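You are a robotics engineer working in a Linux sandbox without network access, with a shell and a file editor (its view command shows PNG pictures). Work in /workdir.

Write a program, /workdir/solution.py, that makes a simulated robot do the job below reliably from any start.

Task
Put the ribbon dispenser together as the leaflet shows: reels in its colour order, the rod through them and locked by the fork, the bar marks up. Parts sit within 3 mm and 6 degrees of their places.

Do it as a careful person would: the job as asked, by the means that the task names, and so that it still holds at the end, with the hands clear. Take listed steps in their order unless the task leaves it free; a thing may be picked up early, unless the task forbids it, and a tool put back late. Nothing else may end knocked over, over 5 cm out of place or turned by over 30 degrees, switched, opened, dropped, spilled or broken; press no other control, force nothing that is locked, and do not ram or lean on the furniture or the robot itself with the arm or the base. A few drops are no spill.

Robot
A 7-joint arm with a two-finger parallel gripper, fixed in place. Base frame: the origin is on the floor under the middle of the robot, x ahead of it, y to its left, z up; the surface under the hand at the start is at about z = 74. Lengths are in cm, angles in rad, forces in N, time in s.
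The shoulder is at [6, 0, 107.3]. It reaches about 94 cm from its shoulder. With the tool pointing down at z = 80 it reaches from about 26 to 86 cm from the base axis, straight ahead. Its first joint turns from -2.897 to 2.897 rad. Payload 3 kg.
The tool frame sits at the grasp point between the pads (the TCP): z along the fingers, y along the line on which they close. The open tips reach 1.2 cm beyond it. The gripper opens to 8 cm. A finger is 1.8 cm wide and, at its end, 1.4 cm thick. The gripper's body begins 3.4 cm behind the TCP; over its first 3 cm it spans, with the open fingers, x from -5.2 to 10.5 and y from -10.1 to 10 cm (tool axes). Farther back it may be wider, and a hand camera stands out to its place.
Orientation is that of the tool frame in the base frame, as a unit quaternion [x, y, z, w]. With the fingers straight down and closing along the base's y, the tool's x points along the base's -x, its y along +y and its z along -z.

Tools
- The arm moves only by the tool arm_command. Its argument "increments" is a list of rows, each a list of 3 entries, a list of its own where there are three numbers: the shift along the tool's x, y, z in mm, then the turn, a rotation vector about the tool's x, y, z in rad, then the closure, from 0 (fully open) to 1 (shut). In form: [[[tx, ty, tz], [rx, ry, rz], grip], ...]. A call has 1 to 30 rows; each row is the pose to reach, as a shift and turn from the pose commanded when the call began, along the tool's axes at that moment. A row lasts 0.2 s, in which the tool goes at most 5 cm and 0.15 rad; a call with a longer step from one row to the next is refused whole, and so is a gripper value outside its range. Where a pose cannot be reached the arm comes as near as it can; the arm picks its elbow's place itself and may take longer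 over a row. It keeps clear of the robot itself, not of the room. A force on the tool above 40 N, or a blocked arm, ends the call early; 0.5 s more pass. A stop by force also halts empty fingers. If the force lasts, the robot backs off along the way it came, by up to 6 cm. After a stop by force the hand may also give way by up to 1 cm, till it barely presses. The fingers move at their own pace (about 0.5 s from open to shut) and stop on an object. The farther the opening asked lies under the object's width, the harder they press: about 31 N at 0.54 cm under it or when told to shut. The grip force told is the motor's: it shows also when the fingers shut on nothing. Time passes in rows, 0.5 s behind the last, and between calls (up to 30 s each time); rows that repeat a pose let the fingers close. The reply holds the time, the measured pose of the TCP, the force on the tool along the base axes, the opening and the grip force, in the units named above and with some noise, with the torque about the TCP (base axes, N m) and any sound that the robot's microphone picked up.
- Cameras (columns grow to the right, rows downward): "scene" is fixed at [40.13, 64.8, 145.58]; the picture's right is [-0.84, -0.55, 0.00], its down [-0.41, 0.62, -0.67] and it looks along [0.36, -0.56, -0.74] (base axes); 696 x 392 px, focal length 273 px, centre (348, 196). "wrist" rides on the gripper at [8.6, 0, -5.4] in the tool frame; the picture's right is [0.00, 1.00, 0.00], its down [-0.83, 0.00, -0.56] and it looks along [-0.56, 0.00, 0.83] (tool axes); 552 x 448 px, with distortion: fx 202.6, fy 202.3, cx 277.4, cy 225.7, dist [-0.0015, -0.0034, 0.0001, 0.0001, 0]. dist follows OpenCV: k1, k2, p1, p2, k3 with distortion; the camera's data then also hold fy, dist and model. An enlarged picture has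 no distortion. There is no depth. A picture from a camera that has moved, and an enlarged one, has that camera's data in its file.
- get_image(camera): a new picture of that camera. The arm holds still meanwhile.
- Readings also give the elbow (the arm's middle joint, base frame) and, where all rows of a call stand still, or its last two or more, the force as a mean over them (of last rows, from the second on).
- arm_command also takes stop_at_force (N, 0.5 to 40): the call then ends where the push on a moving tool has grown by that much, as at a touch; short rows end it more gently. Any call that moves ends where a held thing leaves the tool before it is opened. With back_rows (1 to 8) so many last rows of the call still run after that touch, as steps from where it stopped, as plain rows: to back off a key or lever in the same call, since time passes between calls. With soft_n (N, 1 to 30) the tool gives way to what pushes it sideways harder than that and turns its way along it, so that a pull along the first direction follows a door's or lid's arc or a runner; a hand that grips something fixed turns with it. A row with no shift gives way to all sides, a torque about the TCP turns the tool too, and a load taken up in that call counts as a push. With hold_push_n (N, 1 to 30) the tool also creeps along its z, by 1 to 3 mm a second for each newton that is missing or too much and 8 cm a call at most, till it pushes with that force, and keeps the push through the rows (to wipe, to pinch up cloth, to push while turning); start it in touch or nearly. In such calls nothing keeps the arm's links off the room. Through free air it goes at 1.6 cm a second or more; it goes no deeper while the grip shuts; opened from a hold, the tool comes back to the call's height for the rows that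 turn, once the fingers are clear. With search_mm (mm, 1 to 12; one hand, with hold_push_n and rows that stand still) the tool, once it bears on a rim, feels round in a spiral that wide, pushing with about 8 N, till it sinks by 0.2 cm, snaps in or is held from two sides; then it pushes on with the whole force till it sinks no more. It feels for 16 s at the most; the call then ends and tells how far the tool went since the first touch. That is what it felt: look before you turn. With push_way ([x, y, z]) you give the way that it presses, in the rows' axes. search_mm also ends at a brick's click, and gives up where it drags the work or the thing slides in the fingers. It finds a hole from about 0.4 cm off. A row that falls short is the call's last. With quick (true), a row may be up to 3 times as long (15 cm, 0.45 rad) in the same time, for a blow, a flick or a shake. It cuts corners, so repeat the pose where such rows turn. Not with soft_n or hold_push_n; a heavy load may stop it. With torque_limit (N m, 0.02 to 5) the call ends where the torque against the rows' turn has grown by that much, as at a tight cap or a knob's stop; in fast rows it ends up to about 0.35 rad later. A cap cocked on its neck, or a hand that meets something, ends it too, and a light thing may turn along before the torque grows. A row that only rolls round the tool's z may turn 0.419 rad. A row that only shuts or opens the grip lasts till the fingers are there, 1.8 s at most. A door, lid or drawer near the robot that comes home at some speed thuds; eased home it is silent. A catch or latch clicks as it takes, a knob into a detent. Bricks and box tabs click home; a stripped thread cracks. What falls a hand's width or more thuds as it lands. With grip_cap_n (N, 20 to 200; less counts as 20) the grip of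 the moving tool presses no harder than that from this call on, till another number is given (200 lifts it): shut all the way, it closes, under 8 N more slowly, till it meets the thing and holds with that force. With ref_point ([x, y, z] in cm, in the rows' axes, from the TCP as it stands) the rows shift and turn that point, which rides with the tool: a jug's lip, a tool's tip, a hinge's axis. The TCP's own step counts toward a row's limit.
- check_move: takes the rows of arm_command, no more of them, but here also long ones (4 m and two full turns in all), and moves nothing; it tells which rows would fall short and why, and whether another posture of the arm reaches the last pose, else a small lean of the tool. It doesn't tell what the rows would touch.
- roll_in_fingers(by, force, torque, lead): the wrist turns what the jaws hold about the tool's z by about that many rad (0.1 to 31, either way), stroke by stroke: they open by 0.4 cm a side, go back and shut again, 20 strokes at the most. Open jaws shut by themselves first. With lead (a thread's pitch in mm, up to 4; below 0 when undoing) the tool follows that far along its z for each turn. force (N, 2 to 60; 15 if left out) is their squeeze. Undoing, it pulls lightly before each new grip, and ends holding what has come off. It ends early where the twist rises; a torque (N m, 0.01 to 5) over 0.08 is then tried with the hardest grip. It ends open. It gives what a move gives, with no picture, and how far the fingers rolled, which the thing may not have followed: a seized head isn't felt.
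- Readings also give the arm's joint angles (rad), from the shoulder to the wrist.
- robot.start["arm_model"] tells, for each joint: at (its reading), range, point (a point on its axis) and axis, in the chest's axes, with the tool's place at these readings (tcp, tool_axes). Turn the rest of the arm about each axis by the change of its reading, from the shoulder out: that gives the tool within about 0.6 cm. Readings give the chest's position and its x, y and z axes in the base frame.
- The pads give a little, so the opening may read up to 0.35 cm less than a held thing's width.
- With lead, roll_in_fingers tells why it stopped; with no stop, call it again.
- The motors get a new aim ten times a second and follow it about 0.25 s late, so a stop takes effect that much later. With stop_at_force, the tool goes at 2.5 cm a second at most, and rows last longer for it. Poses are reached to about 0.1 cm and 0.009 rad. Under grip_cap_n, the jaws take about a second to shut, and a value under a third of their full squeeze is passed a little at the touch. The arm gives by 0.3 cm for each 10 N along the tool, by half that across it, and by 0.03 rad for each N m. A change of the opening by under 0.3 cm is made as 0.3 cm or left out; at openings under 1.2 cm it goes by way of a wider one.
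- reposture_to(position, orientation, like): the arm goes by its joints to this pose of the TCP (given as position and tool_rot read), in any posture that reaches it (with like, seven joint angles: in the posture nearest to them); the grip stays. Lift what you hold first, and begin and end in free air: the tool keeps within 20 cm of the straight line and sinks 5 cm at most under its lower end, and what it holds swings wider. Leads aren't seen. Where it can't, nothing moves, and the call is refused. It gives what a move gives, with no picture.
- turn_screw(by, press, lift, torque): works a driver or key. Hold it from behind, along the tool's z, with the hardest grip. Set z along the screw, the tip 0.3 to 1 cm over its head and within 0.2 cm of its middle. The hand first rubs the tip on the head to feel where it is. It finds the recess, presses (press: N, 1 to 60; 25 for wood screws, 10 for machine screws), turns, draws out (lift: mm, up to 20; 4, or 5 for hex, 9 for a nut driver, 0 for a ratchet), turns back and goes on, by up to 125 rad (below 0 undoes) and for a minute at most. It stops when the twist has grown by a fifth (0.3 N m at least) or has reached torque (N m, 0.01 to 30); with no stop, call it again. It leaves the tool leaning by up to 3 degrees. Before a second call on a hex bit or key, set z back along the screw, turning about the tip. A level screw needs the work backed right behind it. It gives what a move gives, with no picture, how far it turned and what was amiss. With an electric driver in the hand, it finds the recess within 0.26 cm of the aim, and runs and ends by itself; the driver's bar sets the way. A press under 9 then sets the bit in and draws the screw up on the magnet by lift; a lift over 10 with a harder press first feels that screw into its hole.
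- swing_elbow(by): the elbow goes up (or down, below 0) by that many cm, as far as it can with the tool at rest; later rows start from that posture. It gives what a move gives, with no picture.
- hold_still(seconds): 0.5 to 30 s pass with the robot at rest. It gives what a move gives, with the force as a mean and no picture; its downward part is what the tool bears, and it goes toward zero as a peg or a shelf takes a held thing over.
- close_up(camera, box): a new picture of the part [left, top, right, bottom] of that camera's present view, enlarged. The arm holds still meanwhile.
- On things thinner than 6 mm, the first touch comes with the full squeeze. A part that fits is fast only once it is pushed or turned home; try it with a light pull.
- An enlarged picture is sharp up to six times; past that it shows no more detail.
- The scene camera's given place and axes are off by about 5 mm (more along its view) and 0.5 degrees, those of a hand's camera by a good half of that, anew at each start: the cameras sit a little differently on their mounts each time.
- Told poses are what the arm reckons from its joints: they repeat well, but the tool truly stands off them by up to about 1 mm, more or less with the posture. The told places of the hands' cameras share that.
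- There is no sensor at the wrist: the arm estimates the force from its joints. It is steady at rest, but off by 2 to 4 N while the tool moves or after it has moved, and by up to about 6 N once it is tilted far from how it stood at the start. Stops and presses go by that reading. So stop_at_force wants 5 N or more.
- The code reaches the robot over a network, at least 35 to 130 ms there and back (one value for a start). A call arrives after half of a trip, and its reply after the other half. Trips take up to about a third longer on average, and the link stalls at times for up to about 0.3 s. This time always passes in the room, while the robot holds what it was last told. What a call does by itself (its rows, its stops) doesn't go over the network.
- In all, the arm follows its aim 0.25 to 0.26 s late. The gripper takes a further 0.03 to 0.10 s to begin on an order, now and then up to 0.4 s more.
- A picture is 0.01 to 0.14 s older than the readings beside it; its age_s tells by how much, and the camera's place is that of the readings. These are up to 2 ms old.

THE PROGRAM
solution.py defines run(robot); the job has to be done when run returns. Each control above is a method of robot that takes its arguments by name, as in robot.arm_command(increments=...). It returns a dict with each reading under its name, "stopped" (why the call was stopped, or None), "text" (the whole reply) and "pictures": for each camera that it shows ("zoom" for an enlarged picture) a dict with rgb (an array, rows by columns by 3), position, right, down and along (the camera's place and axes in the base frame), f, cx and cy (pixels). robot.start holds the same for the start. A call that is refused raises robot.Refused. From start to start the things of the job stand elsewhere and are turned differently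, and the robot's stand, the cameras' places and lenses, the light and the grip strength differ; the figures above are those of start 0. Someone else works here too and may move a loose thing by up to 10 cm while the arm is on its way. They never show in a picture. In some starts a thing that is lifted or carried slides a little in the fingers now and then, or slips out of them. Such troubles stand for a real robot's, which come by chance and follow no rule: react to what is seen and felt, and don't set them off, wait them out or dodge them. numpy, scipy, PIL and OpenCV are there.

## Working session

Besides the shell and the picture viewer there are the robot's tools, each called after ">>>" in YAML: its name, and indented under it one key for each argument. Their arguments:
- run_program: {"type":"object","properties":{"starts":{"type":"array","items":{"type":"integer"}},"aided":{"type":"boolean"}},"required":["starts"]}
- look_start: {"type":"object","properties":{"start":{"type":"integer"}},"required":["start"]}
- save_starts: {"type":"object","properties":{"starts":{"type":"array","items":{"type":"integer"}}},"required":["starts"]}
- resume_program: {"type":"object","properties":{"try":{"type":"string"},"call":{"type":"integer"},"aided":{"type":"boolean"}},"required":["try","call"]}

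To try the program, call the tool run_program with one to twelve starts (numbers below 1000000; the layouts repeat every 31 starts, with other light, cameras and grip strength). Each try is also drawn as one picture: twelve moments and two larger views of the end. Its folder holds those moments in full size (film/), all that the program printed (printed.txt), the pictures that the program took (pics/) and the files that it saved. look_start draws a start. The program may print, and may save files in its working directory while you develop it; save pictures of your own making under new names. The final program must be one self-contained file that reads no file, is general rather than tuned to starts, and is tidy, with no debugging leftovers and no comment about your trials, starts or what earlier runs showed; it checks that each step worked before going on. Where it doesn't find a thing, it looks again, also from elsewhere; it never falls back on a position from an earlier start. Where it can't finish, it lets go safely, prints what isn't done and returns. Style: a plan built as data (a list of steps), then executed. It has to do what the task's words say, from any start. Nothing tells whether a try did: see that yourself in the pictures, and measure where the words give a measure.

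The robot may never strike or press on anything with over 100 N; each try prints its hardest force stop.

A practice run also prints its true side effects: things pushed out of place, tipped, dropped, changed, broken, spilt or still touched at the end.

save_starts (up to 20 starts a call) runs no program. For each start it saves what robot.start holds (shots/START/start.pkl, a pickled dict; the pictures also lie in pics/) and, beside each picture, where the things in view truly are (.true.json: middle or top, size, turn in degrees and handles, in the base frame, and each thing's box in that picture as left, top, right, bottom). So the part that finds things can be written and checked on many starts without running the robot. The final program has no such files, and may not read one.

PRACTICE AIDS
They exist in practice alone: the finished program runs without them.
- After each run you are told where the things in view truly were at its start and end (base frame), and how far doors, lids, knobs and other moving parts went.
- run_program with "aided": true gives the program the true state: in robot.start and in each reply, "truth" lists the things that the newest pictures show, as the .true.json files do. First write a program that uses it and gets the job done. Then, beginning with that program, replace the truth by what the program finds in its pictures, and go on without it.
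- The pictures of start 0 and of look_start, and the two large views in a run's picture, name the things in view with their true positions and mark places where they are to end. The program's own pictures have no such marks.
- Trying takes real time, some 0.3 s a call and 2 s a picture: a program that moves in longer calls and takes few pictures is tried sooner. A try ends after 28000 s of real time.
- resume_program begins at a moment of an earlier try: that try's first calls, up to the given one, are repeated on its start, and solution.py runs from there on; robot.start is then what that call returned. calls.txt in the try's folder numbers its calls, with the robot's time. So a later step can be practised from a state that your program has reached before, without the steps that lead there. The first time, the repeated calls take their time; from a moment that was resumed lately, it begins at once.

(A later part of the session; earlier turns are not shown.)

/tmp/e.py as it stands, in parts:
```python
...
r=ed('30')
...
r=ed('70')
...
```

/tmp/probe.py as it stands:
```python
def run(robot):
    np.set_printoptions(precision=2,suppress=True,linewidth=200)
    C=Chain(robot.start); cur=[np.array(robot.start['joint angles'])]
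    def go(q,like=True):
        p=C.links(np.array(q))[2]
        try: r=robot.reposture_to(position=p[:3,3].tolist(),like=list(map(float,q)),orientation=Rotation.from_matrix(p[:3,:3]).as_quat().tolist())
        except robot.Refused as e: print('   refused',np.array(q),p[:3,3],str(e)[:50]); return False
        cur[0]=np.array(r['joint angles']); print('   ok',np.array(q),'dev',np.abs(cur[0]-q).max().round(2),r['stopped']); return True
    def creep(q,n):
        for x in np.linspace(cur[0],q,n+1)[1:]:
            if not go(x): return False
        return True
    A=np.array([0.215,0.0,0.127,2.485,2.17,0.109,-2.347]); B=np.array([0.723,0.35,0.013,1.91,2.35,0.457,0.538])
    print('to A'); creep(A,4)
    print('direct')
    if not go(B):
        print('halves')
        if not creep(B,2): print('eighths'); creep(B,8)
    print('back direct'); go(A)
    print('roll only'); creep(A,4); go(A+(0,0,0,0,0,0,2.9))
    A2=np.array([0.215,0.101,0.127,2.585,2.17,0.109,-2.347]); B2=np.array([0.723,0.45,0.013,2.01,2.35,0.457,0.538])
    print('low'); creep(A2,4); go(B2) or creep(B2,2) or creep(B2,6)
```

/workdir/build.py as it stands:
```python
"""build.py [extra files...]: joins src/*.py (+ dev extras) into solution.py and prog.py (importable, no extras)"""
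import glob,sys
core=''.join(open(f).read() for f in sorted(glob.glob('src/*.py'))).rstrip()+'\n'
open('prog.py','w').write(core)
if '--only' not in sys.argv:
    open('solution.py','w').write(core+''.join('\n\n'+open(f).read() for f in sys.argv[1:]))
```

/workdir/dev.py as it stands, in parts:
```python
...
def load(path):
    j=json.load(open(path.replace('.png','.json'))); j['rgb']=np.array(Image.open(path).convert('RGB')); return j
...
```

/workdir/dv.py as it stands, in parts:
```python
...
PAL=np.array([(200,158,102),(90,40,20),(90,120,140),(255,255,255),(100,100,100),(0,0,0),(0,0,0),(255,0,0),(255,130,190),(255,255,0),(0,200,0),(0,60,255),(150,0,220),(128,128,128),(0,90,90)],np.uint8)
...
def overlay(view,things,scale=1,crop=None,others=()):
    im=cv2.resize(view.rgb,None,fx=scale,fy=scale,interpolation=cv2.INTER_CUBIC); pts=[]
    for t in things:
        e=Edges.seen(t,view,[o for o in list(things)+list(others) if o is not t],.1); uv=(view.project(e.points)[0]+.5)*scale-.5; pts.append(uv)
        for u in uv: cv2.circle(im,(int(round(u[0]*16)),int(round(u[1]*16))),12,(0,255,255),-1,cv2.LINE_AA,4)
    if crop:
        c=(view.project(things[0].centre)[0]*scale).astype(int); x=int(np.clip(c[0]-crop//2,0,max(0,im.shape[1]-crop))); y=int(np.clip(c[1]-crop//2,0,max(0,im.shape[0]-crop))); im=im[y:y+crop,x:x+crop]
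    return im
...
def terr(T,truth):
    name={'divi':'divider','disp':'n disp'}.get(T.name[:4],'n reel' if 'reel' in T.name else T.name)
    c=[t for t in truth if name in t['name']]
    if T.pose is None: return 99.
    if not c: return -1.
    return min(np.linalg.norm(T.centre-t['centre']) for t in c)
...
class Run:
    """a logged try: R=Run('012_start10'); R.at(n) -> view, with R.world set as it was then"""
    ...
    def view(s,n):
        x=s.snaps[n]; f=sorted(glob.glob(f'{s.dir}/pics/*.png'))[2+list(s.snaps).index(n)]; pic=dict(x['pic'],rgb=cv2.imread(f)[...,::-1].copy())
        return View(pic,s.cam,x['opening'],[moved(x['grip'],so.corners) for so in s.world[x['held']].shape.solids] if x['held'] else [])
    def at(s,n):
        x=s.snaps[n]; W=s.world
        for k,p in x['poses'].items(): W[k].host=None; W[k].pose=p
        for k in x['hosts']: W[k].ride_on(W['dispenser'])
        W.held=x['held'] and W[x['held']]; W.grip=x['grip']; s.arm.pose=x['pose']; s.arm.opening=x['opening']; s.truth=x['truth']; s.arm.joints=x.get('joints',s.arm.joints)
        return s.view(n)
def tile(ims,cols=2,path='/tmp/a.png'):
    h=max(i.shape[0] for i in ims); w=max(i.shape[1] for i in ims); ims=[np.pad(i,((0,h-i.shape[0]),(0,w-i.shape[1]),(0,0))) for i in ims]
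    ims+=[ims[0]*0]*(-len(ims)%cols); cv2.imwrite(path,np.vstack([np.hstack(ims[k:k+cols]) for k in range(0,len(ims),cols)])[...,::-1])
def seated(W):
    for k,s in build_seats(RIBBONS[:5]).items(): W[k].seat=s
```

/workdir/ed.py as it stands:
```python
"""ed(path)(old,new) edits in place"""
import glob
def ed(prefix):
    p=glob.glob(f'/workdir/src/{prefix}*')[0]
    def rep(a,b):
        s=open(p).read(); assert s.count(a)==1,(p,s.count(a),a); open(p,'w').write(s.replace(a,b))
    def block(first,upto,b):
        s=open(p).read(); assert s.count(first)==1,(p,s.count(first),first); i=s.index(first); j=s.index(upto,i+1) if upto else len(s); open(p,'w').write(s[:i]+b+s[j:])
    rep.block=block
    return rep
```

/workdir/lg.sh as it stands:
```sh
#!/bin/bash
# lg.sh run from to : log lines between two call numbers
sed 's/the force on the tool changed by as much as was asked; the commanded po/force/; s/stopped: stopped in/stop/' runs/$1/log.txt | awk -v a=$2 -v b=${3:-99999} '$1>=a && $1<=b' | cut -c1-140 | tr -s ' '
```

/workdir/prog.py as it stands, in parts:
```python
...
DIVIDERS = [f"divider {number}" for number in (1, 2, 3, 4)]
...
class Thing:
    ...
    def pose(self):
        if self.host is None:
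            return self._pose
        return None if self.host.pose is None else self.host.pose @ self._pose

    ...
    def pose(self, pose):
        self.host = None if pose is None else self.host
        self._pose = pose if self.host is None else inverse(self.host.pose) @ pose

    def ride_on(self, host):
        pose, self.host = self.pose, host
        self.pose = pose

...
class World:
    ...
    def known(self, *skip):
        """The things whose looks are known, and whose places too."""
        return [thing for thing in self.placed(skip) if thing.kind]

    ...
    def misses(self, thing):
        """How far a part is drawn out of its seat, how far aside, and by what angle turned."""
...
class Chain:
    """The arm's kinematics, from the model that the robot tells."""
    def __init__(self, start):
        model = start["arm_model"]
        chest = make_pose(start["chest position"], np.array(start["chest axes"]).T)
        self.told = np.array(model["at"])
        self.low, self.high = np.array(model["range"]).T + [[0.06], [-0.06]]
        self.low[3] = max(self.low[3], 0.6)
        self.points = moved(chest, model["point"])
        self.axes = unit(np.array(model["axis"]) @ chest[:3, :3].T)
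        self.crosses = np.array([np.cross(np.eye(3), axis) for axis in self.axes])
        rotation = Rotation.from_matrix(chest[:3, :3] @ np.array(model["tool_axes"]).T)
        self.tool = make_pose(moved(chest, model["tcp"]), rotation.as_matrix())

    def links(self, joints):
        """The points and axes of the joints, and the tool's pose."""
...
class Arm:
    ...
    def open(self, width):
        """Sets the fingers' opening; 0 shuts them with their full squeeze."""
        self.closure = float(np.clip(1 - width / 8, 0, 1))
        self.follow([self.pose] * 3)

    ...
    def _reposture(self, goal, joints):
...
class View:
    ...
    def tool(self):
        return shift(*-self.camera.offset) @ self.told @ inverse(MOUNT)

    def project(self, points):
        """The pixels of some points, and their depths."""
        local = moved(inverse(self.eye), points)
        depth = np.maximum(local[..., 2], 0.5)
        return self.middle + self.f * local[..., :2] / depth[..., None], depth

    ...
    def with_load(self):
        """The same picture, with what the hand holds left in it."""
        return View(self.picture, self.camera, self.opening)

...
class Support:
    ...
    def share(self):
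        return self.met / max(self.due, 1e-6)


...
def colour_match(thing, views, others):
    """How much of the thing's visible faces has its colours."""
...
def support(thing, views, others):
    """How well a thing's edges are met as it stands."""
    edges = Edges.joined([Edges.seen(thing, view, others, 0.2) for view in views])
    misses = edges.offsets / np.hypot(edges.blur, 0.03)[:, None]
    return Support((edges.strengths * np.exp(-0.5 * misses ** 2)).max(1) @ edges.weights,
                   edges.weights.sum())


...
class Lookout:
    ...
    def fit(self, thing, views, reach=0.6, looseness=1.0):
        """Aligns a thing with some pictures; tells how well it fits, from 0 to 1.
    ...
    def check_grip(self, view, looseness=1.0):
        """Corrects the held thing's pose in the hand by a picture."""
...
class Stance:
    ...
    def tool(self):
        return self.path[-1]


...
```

>>> run_program:
  starts: [18]
  aided: true

```text
start 18: the program ran to its end; ended at 37 s after 16 calls; force stops 0; side effects: none; picture: runs/017_start18/film.png
truly, at the start (base frame, cm): ribbon dispenser middle [49.0, 39.6, 77.2], turned -126.0 degrees; ribbon reel middle [30.2, 57.8, 77.2], turned -45.0 degrees; ribbon reel middle [41.1, 60.5, 77.2], turned -45.0 degrees; ribbon reel middle [26.1, 75.1, 75.1], turned 89.0 degrees; ribbon reel middle [17.5, 65.5, 75.1], turned -160.0 degrees; ribbon reel middle [37.0, 64.6, 77.2], turned -45.0 degrees; reel divider middle [73.3, 40.8, 76.8], turned -45.0 degrees; reel divider middle [75.8, 38.3, 76.8], turned -45.0 degrees; reel divider middle [78.3, 35.8, 76.8], turned -45.0 degrees; reel divider middle [80.8, 33.4, 76.8], turned -45.0 degrees; reel rod middle [73.7, 25.3, 76.8],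 turned -45.0 degrees; locking fork middle [80.8, 23.3, 75.2], turned 73.0 degrees; measuring bar middle [65.5, 14.7, 74.7], turned 69.0 degrees; purple ribbon reel middle [34.3, 53.7, 77.2], turned -45.0 degrees; reel tray middle [33.6, 61.2, 74.8], turned -45.0 degrees
truly, at the end (base frame, cm): ribbon dispenser middle [49.0, 39.6, 77.2], turned -126.0 degrees; ribbon reel middle [30.2, 57.8, 77.2], turned -45.0 degrees; ribbon reel middle [41.1, 60.5, 77.2], turned -45.0 degrees; ribbon reel middle [26.1, 75.1, 75.1], turned 89.0 degrees; ribbon reel middle [17.5, 65.5, 75.1], turned -160.0 degrees; ribbon reel middle [37.0, 64.6, 77.2], turned -45.0 degrees; reel divider middle [73.3, 40.8, 76.8], turned -45.0 degrees; reel divider middle [75.8, 38.3, 76.8], turned -45.0 degrees; reel divider middle [78.3, 35.8, 76.8], turned -45.0 degrees; reel divider middle [80.8, 33.4, 76.8], turned -45.0 degrees; reel rod middle [73.7, 25.3, 76.8], turned -45.0 degrees; locking fork middle [80.8, 23.3, 75.2], turned 73.0 degrees; measuring bar middle [65.5, 14.7, 74.7], turned 69.0 degrees; purple ribbon reel middle [34.3, 53.7, 77.2], turned -45.0 degrees; reel tray middle [33.6, 61.2, 74.8], turned -45.0 degrees; parts board middle [77.8, 30.4, 75.6], turned -45.0 degrees
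to A
   ok [ 0.98 -0.18  0.21  2.36  0.59  0.82  0.49] dev 0.0 None
   ok [ 0.72 -0.12  0.18  2.4   1.12  0.58 -0.46] dev 0.05 None
   ok [ 0.47 -0.06  0.15  2.44  1.64  0.35 -1.4 ] dev 0.17 None
   ok [ 0.21  0.    0.13  2.48  2.17  0.11 -2.35] dev 0.25 None
direct
   ok [0.72 0.35 0.01 1.91 2.35 0.46 0.54] dev 0.05 None
back direct
   ok [ 0.21  0.    0.13  2.48  2.17  0.11 -2.35] dev 0.16 None
roll only
   ok [ 0.33  0.    0.01  2.48  2.18  0.11 -2.36] dev 0.04 None
   ok [ 0.29  0.    0.05  2.48  2.18  0.11 -2.36] dev 0.08 None
   ok [ 0.25  0.    0.09  2.48  2.17  0.11 -2.35] dev 0.12 None
   ok [ 0.21  0.    0.13  2.48  2.17  0.11 -2.35] dev 0.16 None
   ok [0.21 0.   0.13 2.48 2.17 0.11 0.55] dev 0.14 None
low
   ok [ 0.32  0.03  0.02  2.51  2.17  0.11 -0.17] dev 0.04 None
   ok [ 0.28  0.05  0.06  2.54  2.17  0.11 -0.9 ] dev 0.09 None
   ok [ 0.25  0.08  0.09  2.56  2.17  0.11 -1.62] dev 0.16 None
   ok [ 0.21  0.1   0.13  2.58  2.17  0.11 -2.35] dev 0.04 None
   ok [0.72 0.45 0.01 2.01 2.35 0.46 0.54] dev 0.03 None
```

```bash
cd /workdir && python3 - <<'E'
import pickle,numpy as np
st=pickle.load(open('shots/19/start.pkl','rb'))
m={k:(np.array(v).tolist() if k!='arm_model' else {a:np.array(b).tolist() for a,b in v.items() if a in('at','range','point','axis','tcp','tool_axes')}) for k,v in st.items() if k in('arm_model','chest position','chest axes')}
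open('/tmp/probe.py','w').write('MODEL=%r\n'%m+'''
def run(robot):
    np.set_printoptions(precision=2,suppress=True,linewidth=200)
    C=Chain(MODEL); cur=[np.array(robot.start['joint angles'])]; print('now',cur[0],robot.start['position'])
    def go(q,like=True):
        p=C.links(np.array(q))[2]
        try: r=robot.reposture_to(position=p[:3,3].tolist(),like=list(map(float,q)),orientation=Rotation.from_matrix(p[:3,:3]).as_quat().tolist())
        except robot.Refused as e: print('   refused',np.array(q),p[:3,3],str(e)[:50]); return False
        cur[0]=np.array(r['joint angles']); print('   ok',np.array(q),'dev',np.abs(cur[0]-q).max().round(2),r['stopped']); return True
    def creep(q,n):
        for x in np.linspace(cur[0],q,n+1)[1:]:
            if not go(x): return False
        return True
    B=np.array([0.134,0.387,0.006,2.127,2.105,0.598,0.62]); A=cur[0].copy()
    for x in np.linspace(A,B,9): print('  ',C.links(x)[2][:3,3])
    go(B) or creep(B,2) or creep(B,4) or creep(B,8)
''')
E
python3 build.py /tmp/probe.py; ./lg.sh 016_start19 360 396; sed -n '374,380p' runs/016_start19/calls.txt
```

```text
 361 651 INSTALL fork
 366 661 find fork [35.97 40.29 74.63] err[-0.03 -0.01 0.03] q0.41(e0.66)/1 [364, 366]
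 366 661 take w2.40 c0.8 30/-0 r0.10
 371 670 confirm [35.97 40.31 74.63] err[-0.03 0.01 0.03] q0.43(e0.72)
 375 679 took 2.32
 375 679 insert -60/-0 r0.44
 376 680 !! _insert a move was refused: it found no way there; nothing moved
 376 680 INSTALL fork
 376 680 insert -60/-0 r0.44
 376 680 !! _insert a move was refused: it found no way there; nothing moved
 376 680 INSTALL fork
 376 680 set down 30/0 r0.10 [37.2 38.28 75.59]
 379 687 stop row 13: force [37.24, 38.27, 75.64] [-0.3, -1.8, 2.1]
 381 690 INSTALL fork
 387 698 find fork [36.51 40.31 74.63] err[0.01 0.01 0.03] q0.39(e0.64)/1 [385, 387]
 387 698 take w2.40 c0.8 30/-0 r0.10
 391 708 confirm [36.52 40.31 74.63] err[0.02 0.01 0.03] q0.46(e0.72)
 395 716 took 2.35
 395 716 insert -60/-0 r0.44
374 676.1 s arm_command
375 678.8 s arm_command
376 680.3 s arm_command
377 682.5 s reposture_to
378 683.9 s reposture_to
379 687.1 s arm_command
380 688.4 s arm_command
```

>>> resume_program:
  try: "016_start19"
  call: 376
  aided: true

```text
start 19: the program ran to its end; ended at 687 s after 6 calls; force stops 0; side effects: rd fork is still touched; picture: runs/018_start19/film.png
truly, at the start (base frame, cm): ribbon dispenser middle [61.8, 8.2, 77.2], turned -138.0 degrees; ribbon reel middle [57.2, 34.5, 77.2], turned -90.0 degrees; ribbon reel middle [66.8, 28.7, 77.2], turned -90.0 degrees; ribbon reel middle [68.4, 49.2, 75.1], turned 135.0 degrees; ribbon reel middle [52.0, 48.6, 75.1], turned -95.0 degrees; ribbon reel middle [66.8, 34.5, 77.2], turned -90.0 degrees; reel divider middle [76.8, -9.9, 76.8], turned -95.0 degrees; reel divider middle [76.5, -13.4, 76.8], turned -95.0 degrees; reel divider middle [76.2, -16.9, 76.8], turned -95.0 degrees; reel divider middle [75.9, -20.4,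 76.8], turned -95.0 degrees; reel rod middle [58.9, -24.9, 75.8], turned -48.0 degrees; locking fork middle [72.2, -22.2, 76.6], turned -41.0 degrees; measuring bar middle [52.4, -21.8, 74.7], turned 53.0 degrees
truly, at the end (base frame, cm): ribbon dispenser middle [61.8, 8.2, 77.2], turned -138.0 degrees; ribbon reel middle [67.2, 11.5, 78.0], turned 42.0 degrees; ribbon reel middle [64.9, 9.5, 78.0], turned -138.0 degrees; ribbon reel middle [62.3, 7.2, 78.1], turned -138.0 degrees; ribbon reel middle [59.5, 4.6, 78.1], turned 42.0 degrees; ribbon reel middle [57.0, 2.4, 78.0], turned -138.0 degrees; reel divider middle [65.8, 10.4, 77.4], turned -138.0 degrees; reel divider middle [63.3, 8.1, 77.4], turned -138.0 degrees; reel divider middle [60.8, 5.9, 77.4], turned -138.0 degrees; reel divider middle [58.3, 3.5, 77.4], turned 42.0 degrees; reel rod middle [61.6, 6.5, 78.0], turned -138.0 degrees; locking fork middle [69.1, 13.2, 88.5], turned 42.0 degrees; measuring bar middle [52.4, -21.8, 74.7], turned 53.0 degrees; purple ribbon reel middle [57.3, 28.7, 77.2], turned -90.0 degrees; reel tray middle [62.1, 34.5, 74.8], turned -90.0 degrees; sample bouquet middle [92.5, 25.5, 85.1], turned -90.0 degrees
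now [ 0.94  0.25  0.12  2.36  2.26 -0.01 -2.31] [35.03, 38.45, 86.14]
   [35.   38.43 86.08]
   [39.74 37.43 86.27]
   [44.52 35.79 86.59]
   [49.23 33.49 87.03]
   [53.78 30.53 87.58]
   [58.07 26.92 88.22]
   [62.   22.7  88.96]
   [65.47 17.91 89.78]
   [68.41 12.61 90.67]
   refused [0.13 0.39 0.01 2.13 2.1  0.6  0.62] [68.41 12.61 90.67] it found no way there; nothing moved
   refused [ 0.54  0.32  0.06  2.25  2.18  0.29 -0.84] [53.78 30.53 87.58] it found no way there; nothing moved
   ok [ 0.74  0.28  0.09  2.3   2.22  0.14 -1.57] dev 0.02 None
   ok [ 0.54  0.32  0.06  2.25  2.18  0.29 -0.84] dev 0.01 None
   ok [ 0.34  0.35  0.03  2.19  2.14  0.44 -0.11] dev 0.03 None
   ok [0.13 0.39 0.01 2.13 2.1  0.6  0.62] dev 0.02 None
```

```bash
cd /workdir && python3 - <<'E'
from ed import ed
r=ed('40')
r("""    def _reposture(self, goal, joints):
        count = int(np.abs(joints - self.joints)[:6].max() / 1.0) + 1
""","""    def _reposture(self, goal, joints, stride=1.0):
        \"\"\"Goes to a posture in strides, and in shorter ones if the robot refuses one.\"\"\"
        count = int(np.abs((joints - self.joints) * (1, 1, 1, 1, 1, 1, 0.3)).max() / stride) + 1
""")
r("""                self.refused = [angles, *self.refused[:3]]
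""","""                if stride > 0.2:
                    return self._reposture(goal, joints, 0.4 * stride)
                self.refused = [angles, *self.refused[:3]]
""")
E
python3 build.py --only; cat > /tmp/r5.py <<'E'
import sys; sys.path.insert(0,'/workdir')
from dv import *
R=Run('016_start18'); W=R.world; seated(W); ims=[]
for n in(576,578):
    v=R.at(n); T=W['fork']; T.pose=v.tool@W.grip; print(T.centre,[t for t in R.truth if 'fork' in t['name']])
    s=3 if n==576 else 1.2
    ims.append(overlay(v.with_load(),[T],s,crop=600)); R.look.check_grip(v,1 if n==576 else .6); print(T.centre); ims.append(overlay(v.with_load(),[T],s,crop=600))
tile(ims)
E
python3 /tmp/r5.py
```

```text
[55.109 46.154 85.441] [{'name': 'locking fork', 'centre': [55.2, 46.4, 85.2], 'size': [1.3, 2.4, 5.2], 'yaw': 64.0, 'tilt': 3, 'foot_top_z': [82.6, 87.9]}]Traceback (most recent call last):
  File "/tmp/r5.py", line 7, in <module>
    ims.append(overlay(v.with_load(),[T],s,crop=600)); R.look.check_grip(v,1 if n==576 else .6); print(T.centre); ims.append(overlay(v.with_load(),[T],s,crop=600))
                                                       ~~~~~~~~~~~~~~~~~^^^^^^^^^^^^^^^^^^^^^^^
  File "/workdir/prog.py", line 1754, in check_grip
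    raise Trouble(f"the {thing.name} doesn't lie in the hand as it should")
prog.Trouble: the fork doesn't lie in the hand as it should
```

```bash
cd /workdir && cat > /tmp/r5.py <<'E'
import sys; sys.path.insert(0,'/workdir')
from dv import *
ims=[]
for run,ns in [('016_start18',(576,578)),('016_start19',(400,402))]:
  R=Run(run); W=R.world; seated(W)
  for n in ns:
    v=R.at(n); T=W['fork']; T.pose=v.tool@W.grip; print(T.centre,[t for t in R.truth if 'fork' in t['name']],v.tool[:3,3],R.arm.pose[:3,3],v.rgb.shape)
    s=3 if n in(576,400) else 1.
    ims.append(overlay(v.with_load(),[T],s,crop=500))
tile(ims)
E
python3 /tmp/r5.py; grep -n "class Camera" -A75 src/50_view.py
```

```text
[55.109 46.154 85.441] [{'name': 'locking fork', 'centre': [55.2, 46.4, 85.2], 'size': [1.3, 2.4, 5.2], 'yaw': 64.0, 'tilt': 3, 'foot_top_z': [82.6, 87.9]}] [54.674 45.297 87.577] [54.65 45.3  87.56] (448, 552, 3)
[55.278 46.166 83.821] [{'name': 'locking fork', 'centre': [55.3, 46.3, 83.3], 'size': [1.3, 2.4, 5.2], 'yaw': 63.0, 'tilt': 2, 'foot_top_z': [80.7, 86.0]}] [54.858 45.273 85.68 ] [54.85 45.29 85.68] (448, 552, 3)
[69.084 13.314 85.548] [{'name': 'locking fork', 'centre': [69.0, 13.3, 85.5], 'size': [1.3, 2.4, 5.2], 'yaw': 42.0, 'tilt': 0, 'foot_top_z': [82.9, 88.1]}] [68.376 12.666 87.684] [68.38 12.67 87.69] (448, 552, 3)
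[69.024 13.169 83.802] [{'name': 'locking fork', 'centre': [69.0, 13.1, 83.7], 'size': [1.3, 2.4, 5.2], 'yaw': 42.0, 'tilt': 2, 'foot_top_z': [81.1, 86.3]}] [68.425 12.617 85.937] [68.42 12.61 85.92] (449, 552, 3)
151:class Camera:
152-    """The wrist camera, and what has been learnt of its mount and its colours."""
153-
154-    def __init__(self, robot, arm):
155-        self.robot, self.arm = robot, arm
156-        self.error = np.eye(4)       # its true pose in its told one
157-        self.offset = np.zeros(3)    # how far its told place is from the one the tool's gives
158-        self.doubt = 0.5
159-        picture = robot.start["pictures"]["wrist"]
160-        wood = table_colour(picture["rgb"])
161-        self.wood = WOOD_RGB if wood is None else wood
162-        self.offsets = []
163-        self.first = self._view(picture)
164-
165-    def _view(self, picture):
166-        world = self.arm.world
167-        solids = world.held.shape.solids if world.held else ()
168-        view = View(picture, self, self.arm.opening,
169-                    [moved(world.grip, solid.corners) for solid in solids])
170-        self.offsets.append(view.told[:3, 3] - (self.arm.pose @ MOUNT)[:3, 3])
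171-        return view
172-
173-    def take(self):
174-        return self._view(self.robot.get_image(camera="wrist")["pictures"]["wrist"])
175-
176-    def enlarge(self, points):
177-        """An enlarged picture of the part of the view that holds these points."""
178-        lens, eye = self.first, self.arm.pose @ MOUNT @ self.error
179-        local = moved(inverse(eye), points)
180-        pixels = lens.middle + lens.f * local[:, :2] / np.maximum(local[:, 2:], 0.5)
181-        low, high = (corner.clip(0, lens.size) for corner in (pixels.min(0), pixels.max(0)))
182-        size = lens.size * np.clip(np.max((high - low + 14) / lens.size), 1 / 6, 0.9)
183-        corner = ((low + high - size) / 2).clip(0, lens.size - size)
184-        frame = [int(value) for value in (*corner, *(corner + size))]
185-        return self._view(self.robot.close_up(camera="wrist", box=frame)["pictures"]["zoom"])
186-
187-
188-class TableMap:
189-    """The table's plane seen from above: where wood shows in some picture, and where not."""
190-    CELL = 0.5
191-
192-    def __init__(self, views, height):
193-        axis = np.arange(-110, 130, self.CELL)
194-        self.points = np.dstack([*np.meshgrid(axis, axis), np.full((len(axis),) * 2, height)])
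195-        self.colours = np.array([view.colours_at(self.points) for view in views])
196-        self.seen = (self.colours != UNSEEN).any(0)
197-        wood = ndimage.binary_opening(self.shows("wood"), iterations=2)
198-        patches, count = ndimage.label(wood)
199-        if count == 0:
200-            raise Trouble("the table is not to be seen")
201-        self.wood = patches == 1 + np.argmax(np.bincount(patches.ravel())[1:])
202-        self.top = fill_hull(np.zeros(wood.shape, np.uint8), np.argwhere(self.wood)[:, ::-1], 1) > 0
203-
204-    def shows(self, colour):
205-        return (self.colours == COLOURS.index(colour)).any(0)
206-
207-    def patches(self, points):
208-        """The outlines of the broad patches that some of the map's points form."""
209-        cells = np.round((points[:, :2] - self.points[0, 0, :2]) / self.CELL).astype(int)
210-        mask = np.zeros(self.seen.shape, np.uint8)
211-        mask[cells[:, 1], cells[:, 0]] = 1
212-        mask = cv2.morphologyEx(mask, cv2.MORPH_CLOSE, np.ones((3, 3), np.uint8))
213-        mask = cv2.morphologyEx(mask, cv2.MORPH_OPEN,
214-                                cv2.getStructuringElement(cv2.MORPH_ELLIPSE, (17, 17)))
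215-        contours = cv2.findContours(mask, cv2.RETR_EXTERNAL, cv2.CHAIN_APPROX_SIMPLE)[0]
216-        return [self.points[0, 0, :2] + self.CELL * cv2.boxPoints(cv2.minAreaRect(contour))
217-                for contour in contours]
218-
219-    def rectangle(self):
220-        """The table's frame (x away from the robot) and the top's two corners in it."""
221-        beyond = ndimage.binary_dilation(self.seen & ~self.top, iterations=2)
222-        rim = self.points[self.wood & beyond & ndimage.binary_dilation(self.seen & ~self.wood)]
223-
224-        def straightness(yaw):
225-            along = moved(turn("z", -yaw), rim)[:, :2].T
226-            counts = [np.histogram(side, np.arange(-200, 200, 0.25))[0] for side in along]
```

View /tmp/a.png

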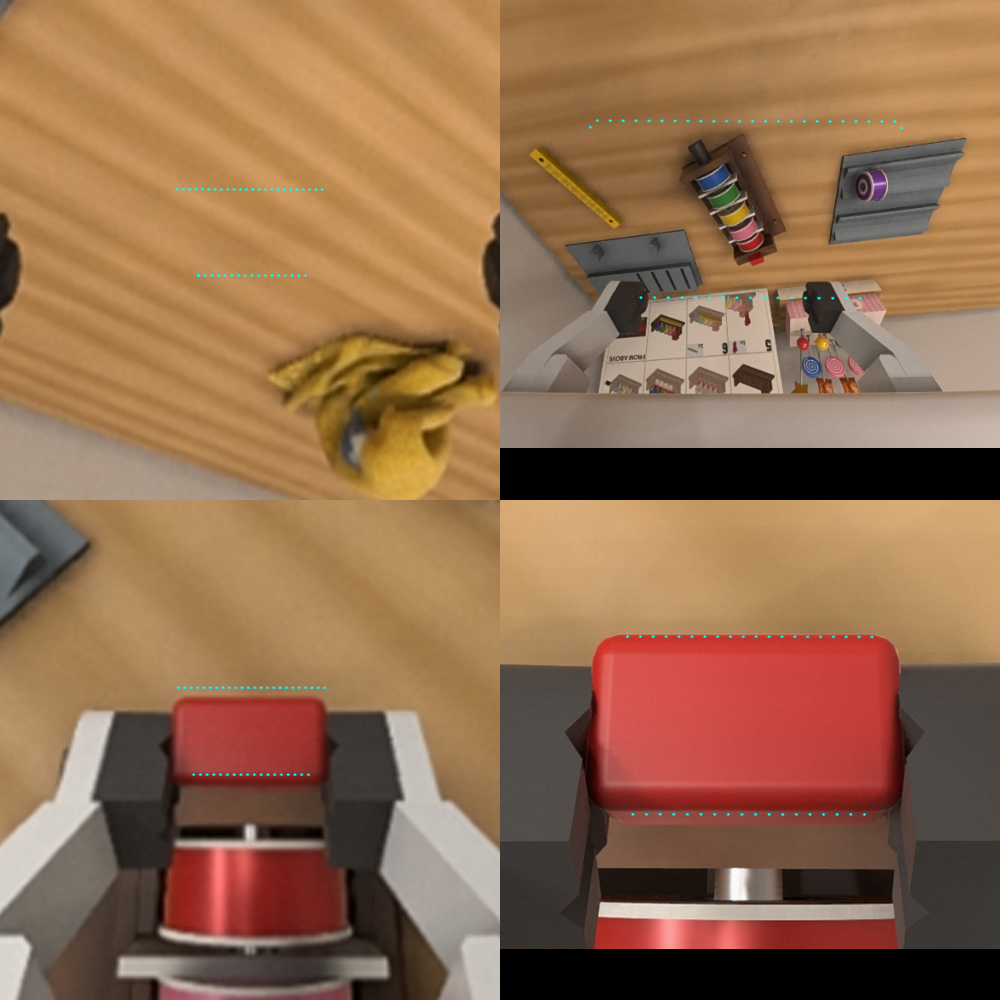

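```bash
cd /workdir && ls runs/016_start18/pics | sed -n '1,6p;290,296p'; ls runs/016_start18/pics | wc -l; sed -i "s|f=sorted(glob.glob(f'{s.dir}/pics/\*.png'))\[|f=sorted(glob.glob(f'{s.dir}/pics/*.png'),key=lambda f:int(f.split('/')[-1].split('_')[0]))[|" dv.py; cat > /tmp/r5.py <<'E'
import sys; sys.path.insert(0,'/workdir')
from dv import *
R=Run('016_start18'); W=R.world; seated(W); R.at(594); V=[R.view(n) for n in(592,594)]
for name in DIVIDERS+['red reel','pink reel']:
    T=W[name]; T.ride_on(None); q=R.look.fit(T,V,.8,.3); print(name,round(q,2),support(T,V,W.known(T)).share.round(2),colour_match(T,V,W.known(T)),np.array(W.misses(T)),terr(T,R.truth))
T=W['divider 1']
tile([overlay(v,[T,W['divider 2']],4,crop=700,others=W.known(T,W['divider 2'])) for v in V])
E
python3 /tmp/r5.py
```

```text
000_scene.json
000_scene.png
000_wrist.json
000_wrist.png
002_wrist.json
002_wrist.png
1264_wrist.png
1267_wrist.json
1267_wrist.png
1269_wrist.json
1269_wrist.png
1271_wrist.json
1271_wrist.png
848
divider 1 0.13 0.53 Support(met=np.float64(27.578108043254833), due=np.float64(27.64065435200637)) [-1.185 23.941 19.207] 23.88164800884959
divider 2 0.0 0.0 Support(met=np.float64(0.0), due=np.float64(0.0)) [-0.04   0.061  0.104] 0.10952114443057485
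divider 3 0.0 0.0 Support(met=np.float64(0.0), due=np.float64(0.0)) [-0.108  0.088  0.156] 0.08404426910755845
divider 4 0.0 0.0 Support(met=np.float64(0.0), due=np.float64(0.0)) [-0.084  0.037  0.055] 0.06532824361511459
red reel 0.0 0.0 Support(met=np.float64(0.0), due=np.float64(0.0)) [0.018 0.039 0.168] 0.09180329225930348
pink reel 0.0 0.0 Support(met=np.float64(0.0), due=np.float64(0.0)) [-0.027  0.054  0.54 ] 0.5376654422408956
```

```bash
cd /workdir && cat > /tmp/r5.py <<'E'
import sys; sys.path.insert(0,'/workdir')
from dv import *
R=Run('016_start18'); W=R.world; seated(W); ns=[n for n in R.snaps if 583<n<595]; print(ns); R.at(ns[0]); V=[R.view(n) for n in ns[:2]]
for name in DIVIDERS+['red reel','pink reel']:
    T=W[name]; T.ride_on(None); q=R.look.fit(T,V,.8,.3); print(name,round(q,2),support(T,V,W.known(T)).share.round(2),colour_match(T,V,W.known(T)),np.array(W.misses(T)),terr(T,R.truth))
R.at(ns[0]); T=W['divider 1']
ims=[overlay(v,[T,W['divider 2']],4,crop=600,others=W.known(T,W['divider 2'])) for v in V]
for v in V:
    c=(v.project(T.centre)[0]*4).astype(int); im=cv2.resize(PAL[v.labels],None,fx=4,fy=4,interpolation=cv2.INTER_NEAREST); x,y=max(0,c[0]-300),max(0,c[1]-300); ims.append(im[y:y+600,x:x+600])
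tile(ims)
E
python3 /tmp/r5.py
```

```text
[588, 590, 592, 594]
divider 1 0.11 0.63 Support(met=np.float64(6.696408805268791), due=np.float64(10.149704708457605)) [-0.007  0.098  0.14 ] 0.07593116961741848
divider 2 0.26 0.63 Support(met=np.float64(7.07166465833013), due=np.float64(7.648702915621129)) [0.029 0.06  0.155] 0.06939022510986455
divider 3 0.6 0.86 Support(met=np.float64(6.285809954601531), due=np.float64(6.422985650898297)) [-0.045  0.057  0.085] 0.06042567260713367
divider 4 0.58 0.9 Support(met=np.float64(7.510208005612442), due=np.float64(8.173615532402286)) [-0.017  0.072  0.251] 0.01938254886788607
red reel 0.36 0.68 Support(met=np.float64(21.53629163978703), due=np.float64(22.346040811575506)) [-0.024  0.092  0.79 ] 0.103447056740641
pink reel 0.31 0.63 Support(met=np.float64(22.527135119204495), due=np.float64(23.357922157190792)) [-0.006  0.423  1.15 ] 0.06535638448293499
```

View /tmp/a.png

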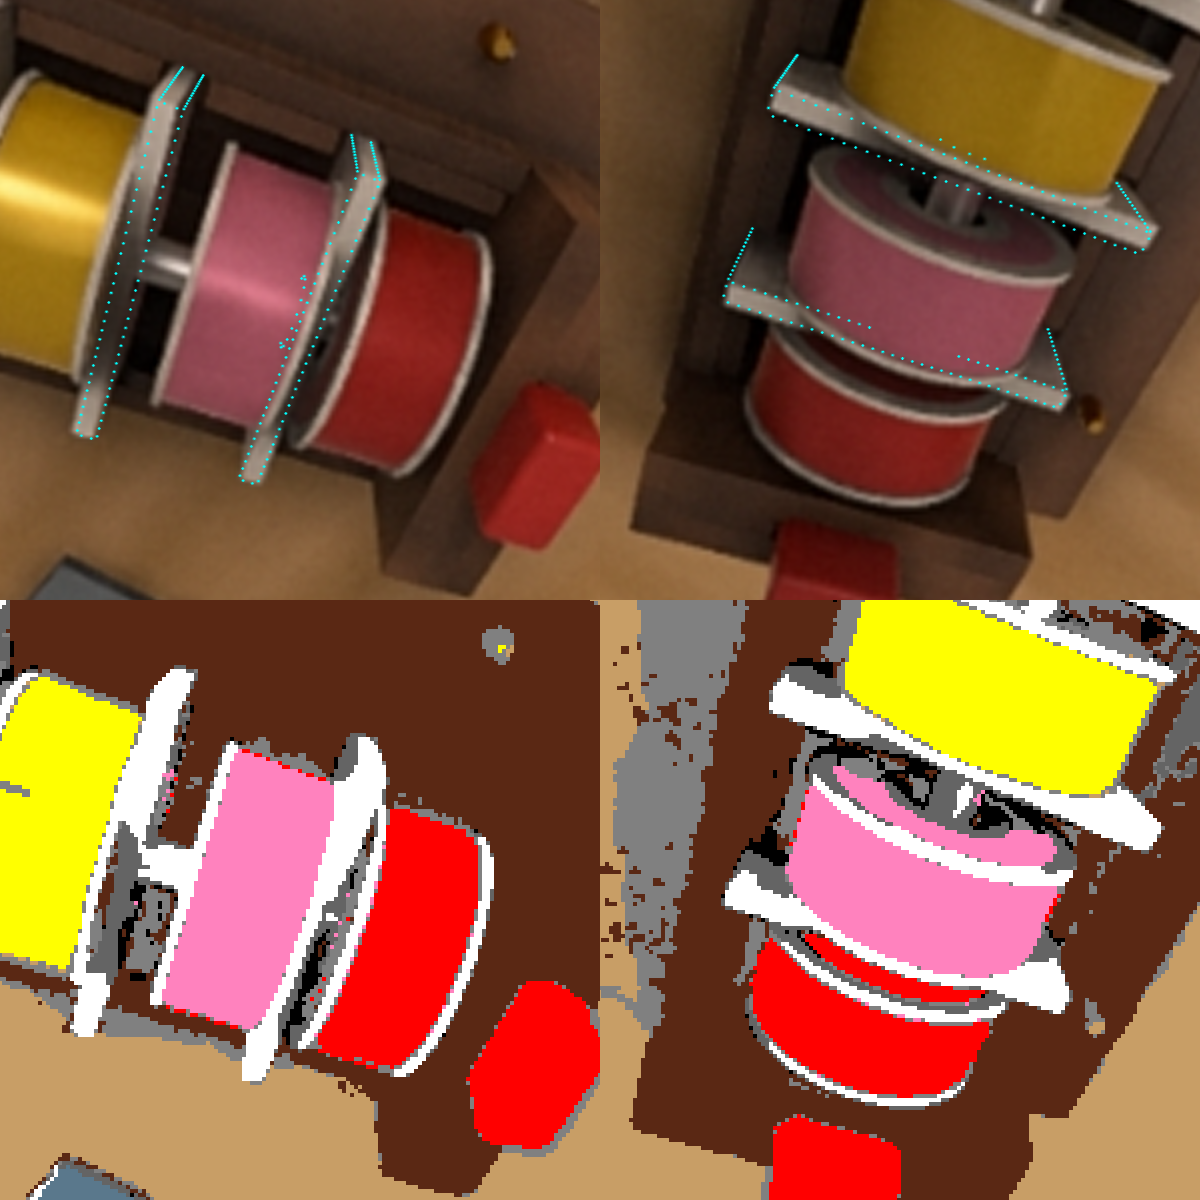

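```bash
cd /workdir && for s in 2 5 8 9 11 13 14 15 16 17 19; do echo "== $s"; grep -n -B3 -E '!!|stopped: ' runs/016_start$s/log.txt | grep -v -E 'as much as was asked' | grep -E '!!|stopped: ' | cut -d: -f2- | cut -c1-170 | tr -s ' '; grep -c "feel round" runs/016_start$s/log.txt; done
```

```text
== 2
 281 546 !! _insert the yellow reel has slid in the fingers
 452 868 stopped: stopped in row 3: it sank and bears again, or is held from two sides; the commanded pose i [31.81, 35.38, 81.81] [2.3, -1.7, 1.3]
1
== 5
 131 280 stopped: the held thing left the tool; the commanded pose is now the measured one [64.13, 46.69, 84.51] [-1.1, 2.4, 0.9]
 132 282 !! _insert the divider 4 has slipped out of the fingers
 436 852 stopped: the held thing left the tool; the commanded pose is now the measured one [50.47, 7.76, 79.96] [0.0, 0.7, -1.3]
 437 853 !! _set_down the fork has slipped out of the fingers
 450 877 stopped: the held thing left the tool; the commanded pose is now the measured one [49.42, 9.04, 79.89] [0.3, 1.3, 0.1]
 451 879 !! _set_down the fork has slipped out of the fingers
 491 942 stopped: stopped in row 10: the held thing left the tool; the commanded pose is now the measured on [59.5, 21.9, 79.98] [0.4, 0.4, -0.7]
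 492 943 !! _take the bar has slipped out of the fingers
0
== 8
0
== 9
 110 245 stopped: stopped in row 3: it sank and bears again, or is held from two sides; the commanded pose i [37.84, 43.88, 78.9] [-1.2, -0.1, 0.1]
 394 746 stopped: stopped in row 3: it sank and bears again, or is held from two sides; the commanded pose i [27.76, 37.08, 81.32] [-1.2, -2.1, 1.0]
2
== 11
 283 552 stopped: the held thing left the tool; the commanded pose is now the measured one [28.75, 53.15, 84.59] [1.0, 0.6, 0.2]
 284 553 !! _set_down the rod has slipped out of the fingers
 367 705 stopped: stopped in row 3: it sank and bears again, or is held from two sides; the commanded pose i [39.39, 30.04, 81.73] [4.4, -1.4, 2.3]
2
== 13
 60 153 stopped: stopped in row 3: it sank and bears again, or is held from two sides; the commanded pose i [58.61, -0.53, 78.97] [-0.4, 1.6, 1.3]
 368 677 !! _take the fingers didn't close on the fork
 413 757 stopped: stopped in row 3: it sank and bears again, or is held from two sides; the commanded pose i [55.99, 4.17, 81.86] [0.4, 2.2, 3.5]
2
== 14
 114 214 stopped: stopped in row 3: it sank and bears again, or is held from two sides; the commanded pose i [38.56, 48.83, 78.99] [-0.5, 0.0, -0.4]
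 312 559 !! confirm the fork is no longer where it was
1
== 15
 61 133 !! _insert the divider 2 has slid in the fingers
0
== 16
 87 180 stopped: stopped in row 3: the force on the tool passed its limit at 40 N (the readings are from af [55.87, 9.48, 78.97] [-0.4, 0.7, 0.6]
 291 533 !! confirm the rod is no longer where it was
 350 650 !! check_grip the fork doesn't lie in the hand as it should
 357 664 stopped: stopped in row 3: it sank and bears again, or is held from two sides; the commanded pose i [63.41, 0.02, 81.69] [1.7, 0.4, 0.1]
2
== 17
 39 98 stopped: stopped in row 12: the force on the tool passed its limit at 40 N (the readings are from a [34.74, 43.96, 78.87] [0.3, 1.1, 1.0]
 90 188 stopped: stopped in row 3: it sank and bears again, or is held from two sides; the commanded pose i [41.31, 45.94, 78.97] [-0.2, -0.3, 2.5]
1
== 19
 40 102 stopped: stopped in row 3: it sank and bears again, or is held from two sides; the commanded pose i [65.92, 10.48, 78.94] [-0.4, -1.0, 2.0]
 376 680 !! _insert a move was refused: it found no way there; nothing moved
 376 680 !! _insert a move was refused: it found no way there; nothing moved
1
```

```bash
cd /workdir && ./lg.sh 016_start17 26 44; echo; ./lg.sh 016_start17 80 95; echo; ./lg.sh 016_start16 76 94;echo; ./lg.sh 016_start19 33 47; echo; for s in 2 9 11 13 16; do grep -B6 -A1 "feel round" runs/016_start$s/log.txt | grep -E "insert|grip|feel round|disp" | tail -4 | cut -c1-130| tr -s ' '; done
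```

```text
 28 79 confirm [67.21 46.08 76.79] err[-0.09 0.08 -0.01] q0.76(e0.93)
 32 88 took 6.62
 32 88 insert 0/-0 r0.45
 35 92 grip [-0.11 0.03 -0.02] [-0. 0.7 -0. ] q0.60(e0.82) [-0.03 -0.01 -0.01]
 35 92 disp [39.61 45.46 74.01] yaw 17.40 q0.40(e0.64)
 37 94 grip [-0.08 0.03 -0.04] [ 0. 0.3 -0. ] q0.62(e0.83) [-0.03 -0.03 0.06]
 39 98 stop row 12: the force on the tool passed its limit at 40 N (the readings are from a [34.74, 43.96, 78.87] [0.3, 1.1, 1.0]
 41 102 INSTALL divider 1

 82 173 took 6.62
 82 173 insert -0/0 r0.45
 85 178 grip [0.05 0.02 0.08] [ 0. 0.8 -0.4] q0.70(e0.89) [ 0.01 0.08 -0.01]
 85 178 disp [39.57 45.51 74.01] yaw 17.43 q0.36(e0.60)
 87 180 grip [0.05 0.02 0.08] [ 0.1 0.7 -0.3] q0.69(e0.89) [ 0. 0.02 -0.02]
 89 183 stop row 6: forces [41.22, 46.03, 80.76] [0.3, -0.2, 1.4]
 89 183 feel round [41.22, 46.03, 80.76]
 90 188 stop row 3: it sank and bears again, or is held from two sides; the commanded pose i [41.31, 45.94, 78.97] [-0.2, -0.3, 2.5]
 90 188 felt round [41.31, 45.94, 78.97] time_s: 187.8 position: [41.31, 45.94, 78.97] tool_rot: [-0.147, 0.989, 0.001, 0.008] ft_force
 92 191 INSTALL divider 3

 76 158 confirm [ 75.56 -15.3 76.83] err[0.06 0. 0.03] q0.44(e0.71)
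 80 166 took 6.61
 80 166 insert 0/0 r0.45
 82 171 grip [-0. -0.01 0.08] [-0.1 2.6 0. ] q0.26(e0.76) [ 0.08 -0.01 0.01]
 82 171 disp [56.98 8.2 73.95] yaw 128.54 q0.26(e0.51)
 84 174 grip [-0.01 -0.01 0.07] [-0. 1.1 0.1] q0.28(e0.76) [0.04 0.08 0.03]
 86 176 stop row 6: forces [56.0, 9.61, 80.72] [0.0, -0.2, -0.2]
 86 176 feel round [56.0, 9.61, 80.72]
 87 180 stop row 3: the force on the tool passed its limit at 40 N (the readings are from af [55.87, 9.48, 78.97] [-0.4, 0.7, 0.6]
 87 180 felt round [55.87, 9.48, 78.97] time_s: 180.5 position: [55.87, 9.48, 78.97] tool_rot: [0.43, 0.903, 0.002, 0.007] ft_force: [-
 89 184 INSTALL divider 3
 93 188 find divider 3 [55.89 9.45 77.45] err[0.09 0.05 0.05] q0.44(e0.71)/5 [91, 93]
 93 188 misses [0.1 0.06 0.08] [-0.03 0.05 0.1 ]
 93 188 INSTALL divider 4

 35 93 grip [-0.03 -0.02 -0. ] [-0.1 1. 0.2] q0.32(e0.83) [-0.03 -0.01 0.01]
 35 93 disp [62.07 6.93 74. ] yaw -137.97 q0.47(e0.70)
 37 95 grip [-0.02 -0.03 -0. ] [-0.1 0.9 0.2] q0.21(e0.72) [0.03 0.06 0.04]
 39 98 stop row 6: forces [65.96, 10.27, 80.7] [-1.3, 0.0, 1.9]
 39 98 feel round [65.96, 10.27, 80.7]
 40 102 stop row 3: it sank and bears again, or is held from two sides; the commanded pose i [65.92, 10.48, 78.94] [-0.4, -1.0, 2.0]
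 40 102 felt round [65.92, 10.48, 78.94] time_s: 101.9 position: [65.92, 10.48, 78.94] tool_rot: [0.933, 0.361, -0.011, 0.004] ft_force
 42 105 INSTALL divider 1
 46 114 find divider 1 [65.91 10.43 77.5 ] err[0.01 0.03 0.1 ] q0.62(e0.83)/1 [44, 46]
 46 114 misses [0.11 0.07 0.06] [-0.04 -0.06 0.11]
 46 114 INSTALL divider 2

 447 854 grip [-0.16 -0. -0.03] [-0.2 1.6 0.1] q0.65(e0.81) [-0.07 -0. -0.19]
 447 854 disp [40.58 40.61 74. ] yaw 29.62 q0.16(e0.43)
 449 856 grip [ 0.01 -0. -0.05] [-0.2 1.2 0.1] q0.87(e0.96) [ 0.05 0.03 -0.05]
 451 859 feel round [31.8, 35.43, 85.07]
 389 736 grip [-0.15 0.02 0.07] [-0.1 1.5 0.1] q0.32(e0.70) [ 0.16 0.03 -0.26]
 389 736 disp [36.32 42.83 74. ] yaw 34.33 q0.47(e0.69)
 391 737 grip [-0.1 0.02 0.02] [-0.2 1.5 0.2] q0.22(e0.63) [ 0.17 0.06 -0.2 ]
 393 740 feel round [27.64, 37.04, 84.55]
 362 695 grip [-0.1 0.02 0.04] [ 0. 3.6 -0.1] q0.69(e0.84) [ 0.02 0.11 -0.04]
 362 695 disp [40.75 40.4 73.97] yaw 82.64 q0.56(e0.75)
 364 697 grip [-0.05 0.02 0.02] [ 0.1 3.9 -0.1] q0.57(e0.77) [-0.07 0.01 -0.07]
 366 700 feel round [39.42, 29.95, 84.95]
 408 746 grip [ 0.11 0. -0.05] [ 0.1 0.6 -0. ] q0.42(e0.66) [0.04 0.06 0.29]
 408 746 disp [61.32 -4.98 74.04] yaw -60.40 q0.18(e0.45)
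 410 748 grip [-0.02 0. -0.01] [ 0.1 -0.2 -0.1] q0.64(e0.84) [0.08 0.11 0.18]
 412 750 feel round [56.09, 3.98, 85.29]
 352 652 grip [-0.26 0.02 0.08] [-0.1 -1. 0. ] q0.27(e0.60) [-0.03 0.09 -0.31]
 352 652 disp [56.78 8.11 73.95] yaw 128.41 q0.01(e0.23)
 354 654 grip [-0.4 0.02 0.19] [-0.6 2. 0.1] q0.18(e0.50) [-0.02 0.11 -0.49]
 356 657 feel round [63.52, -0.13, 85.07]
```

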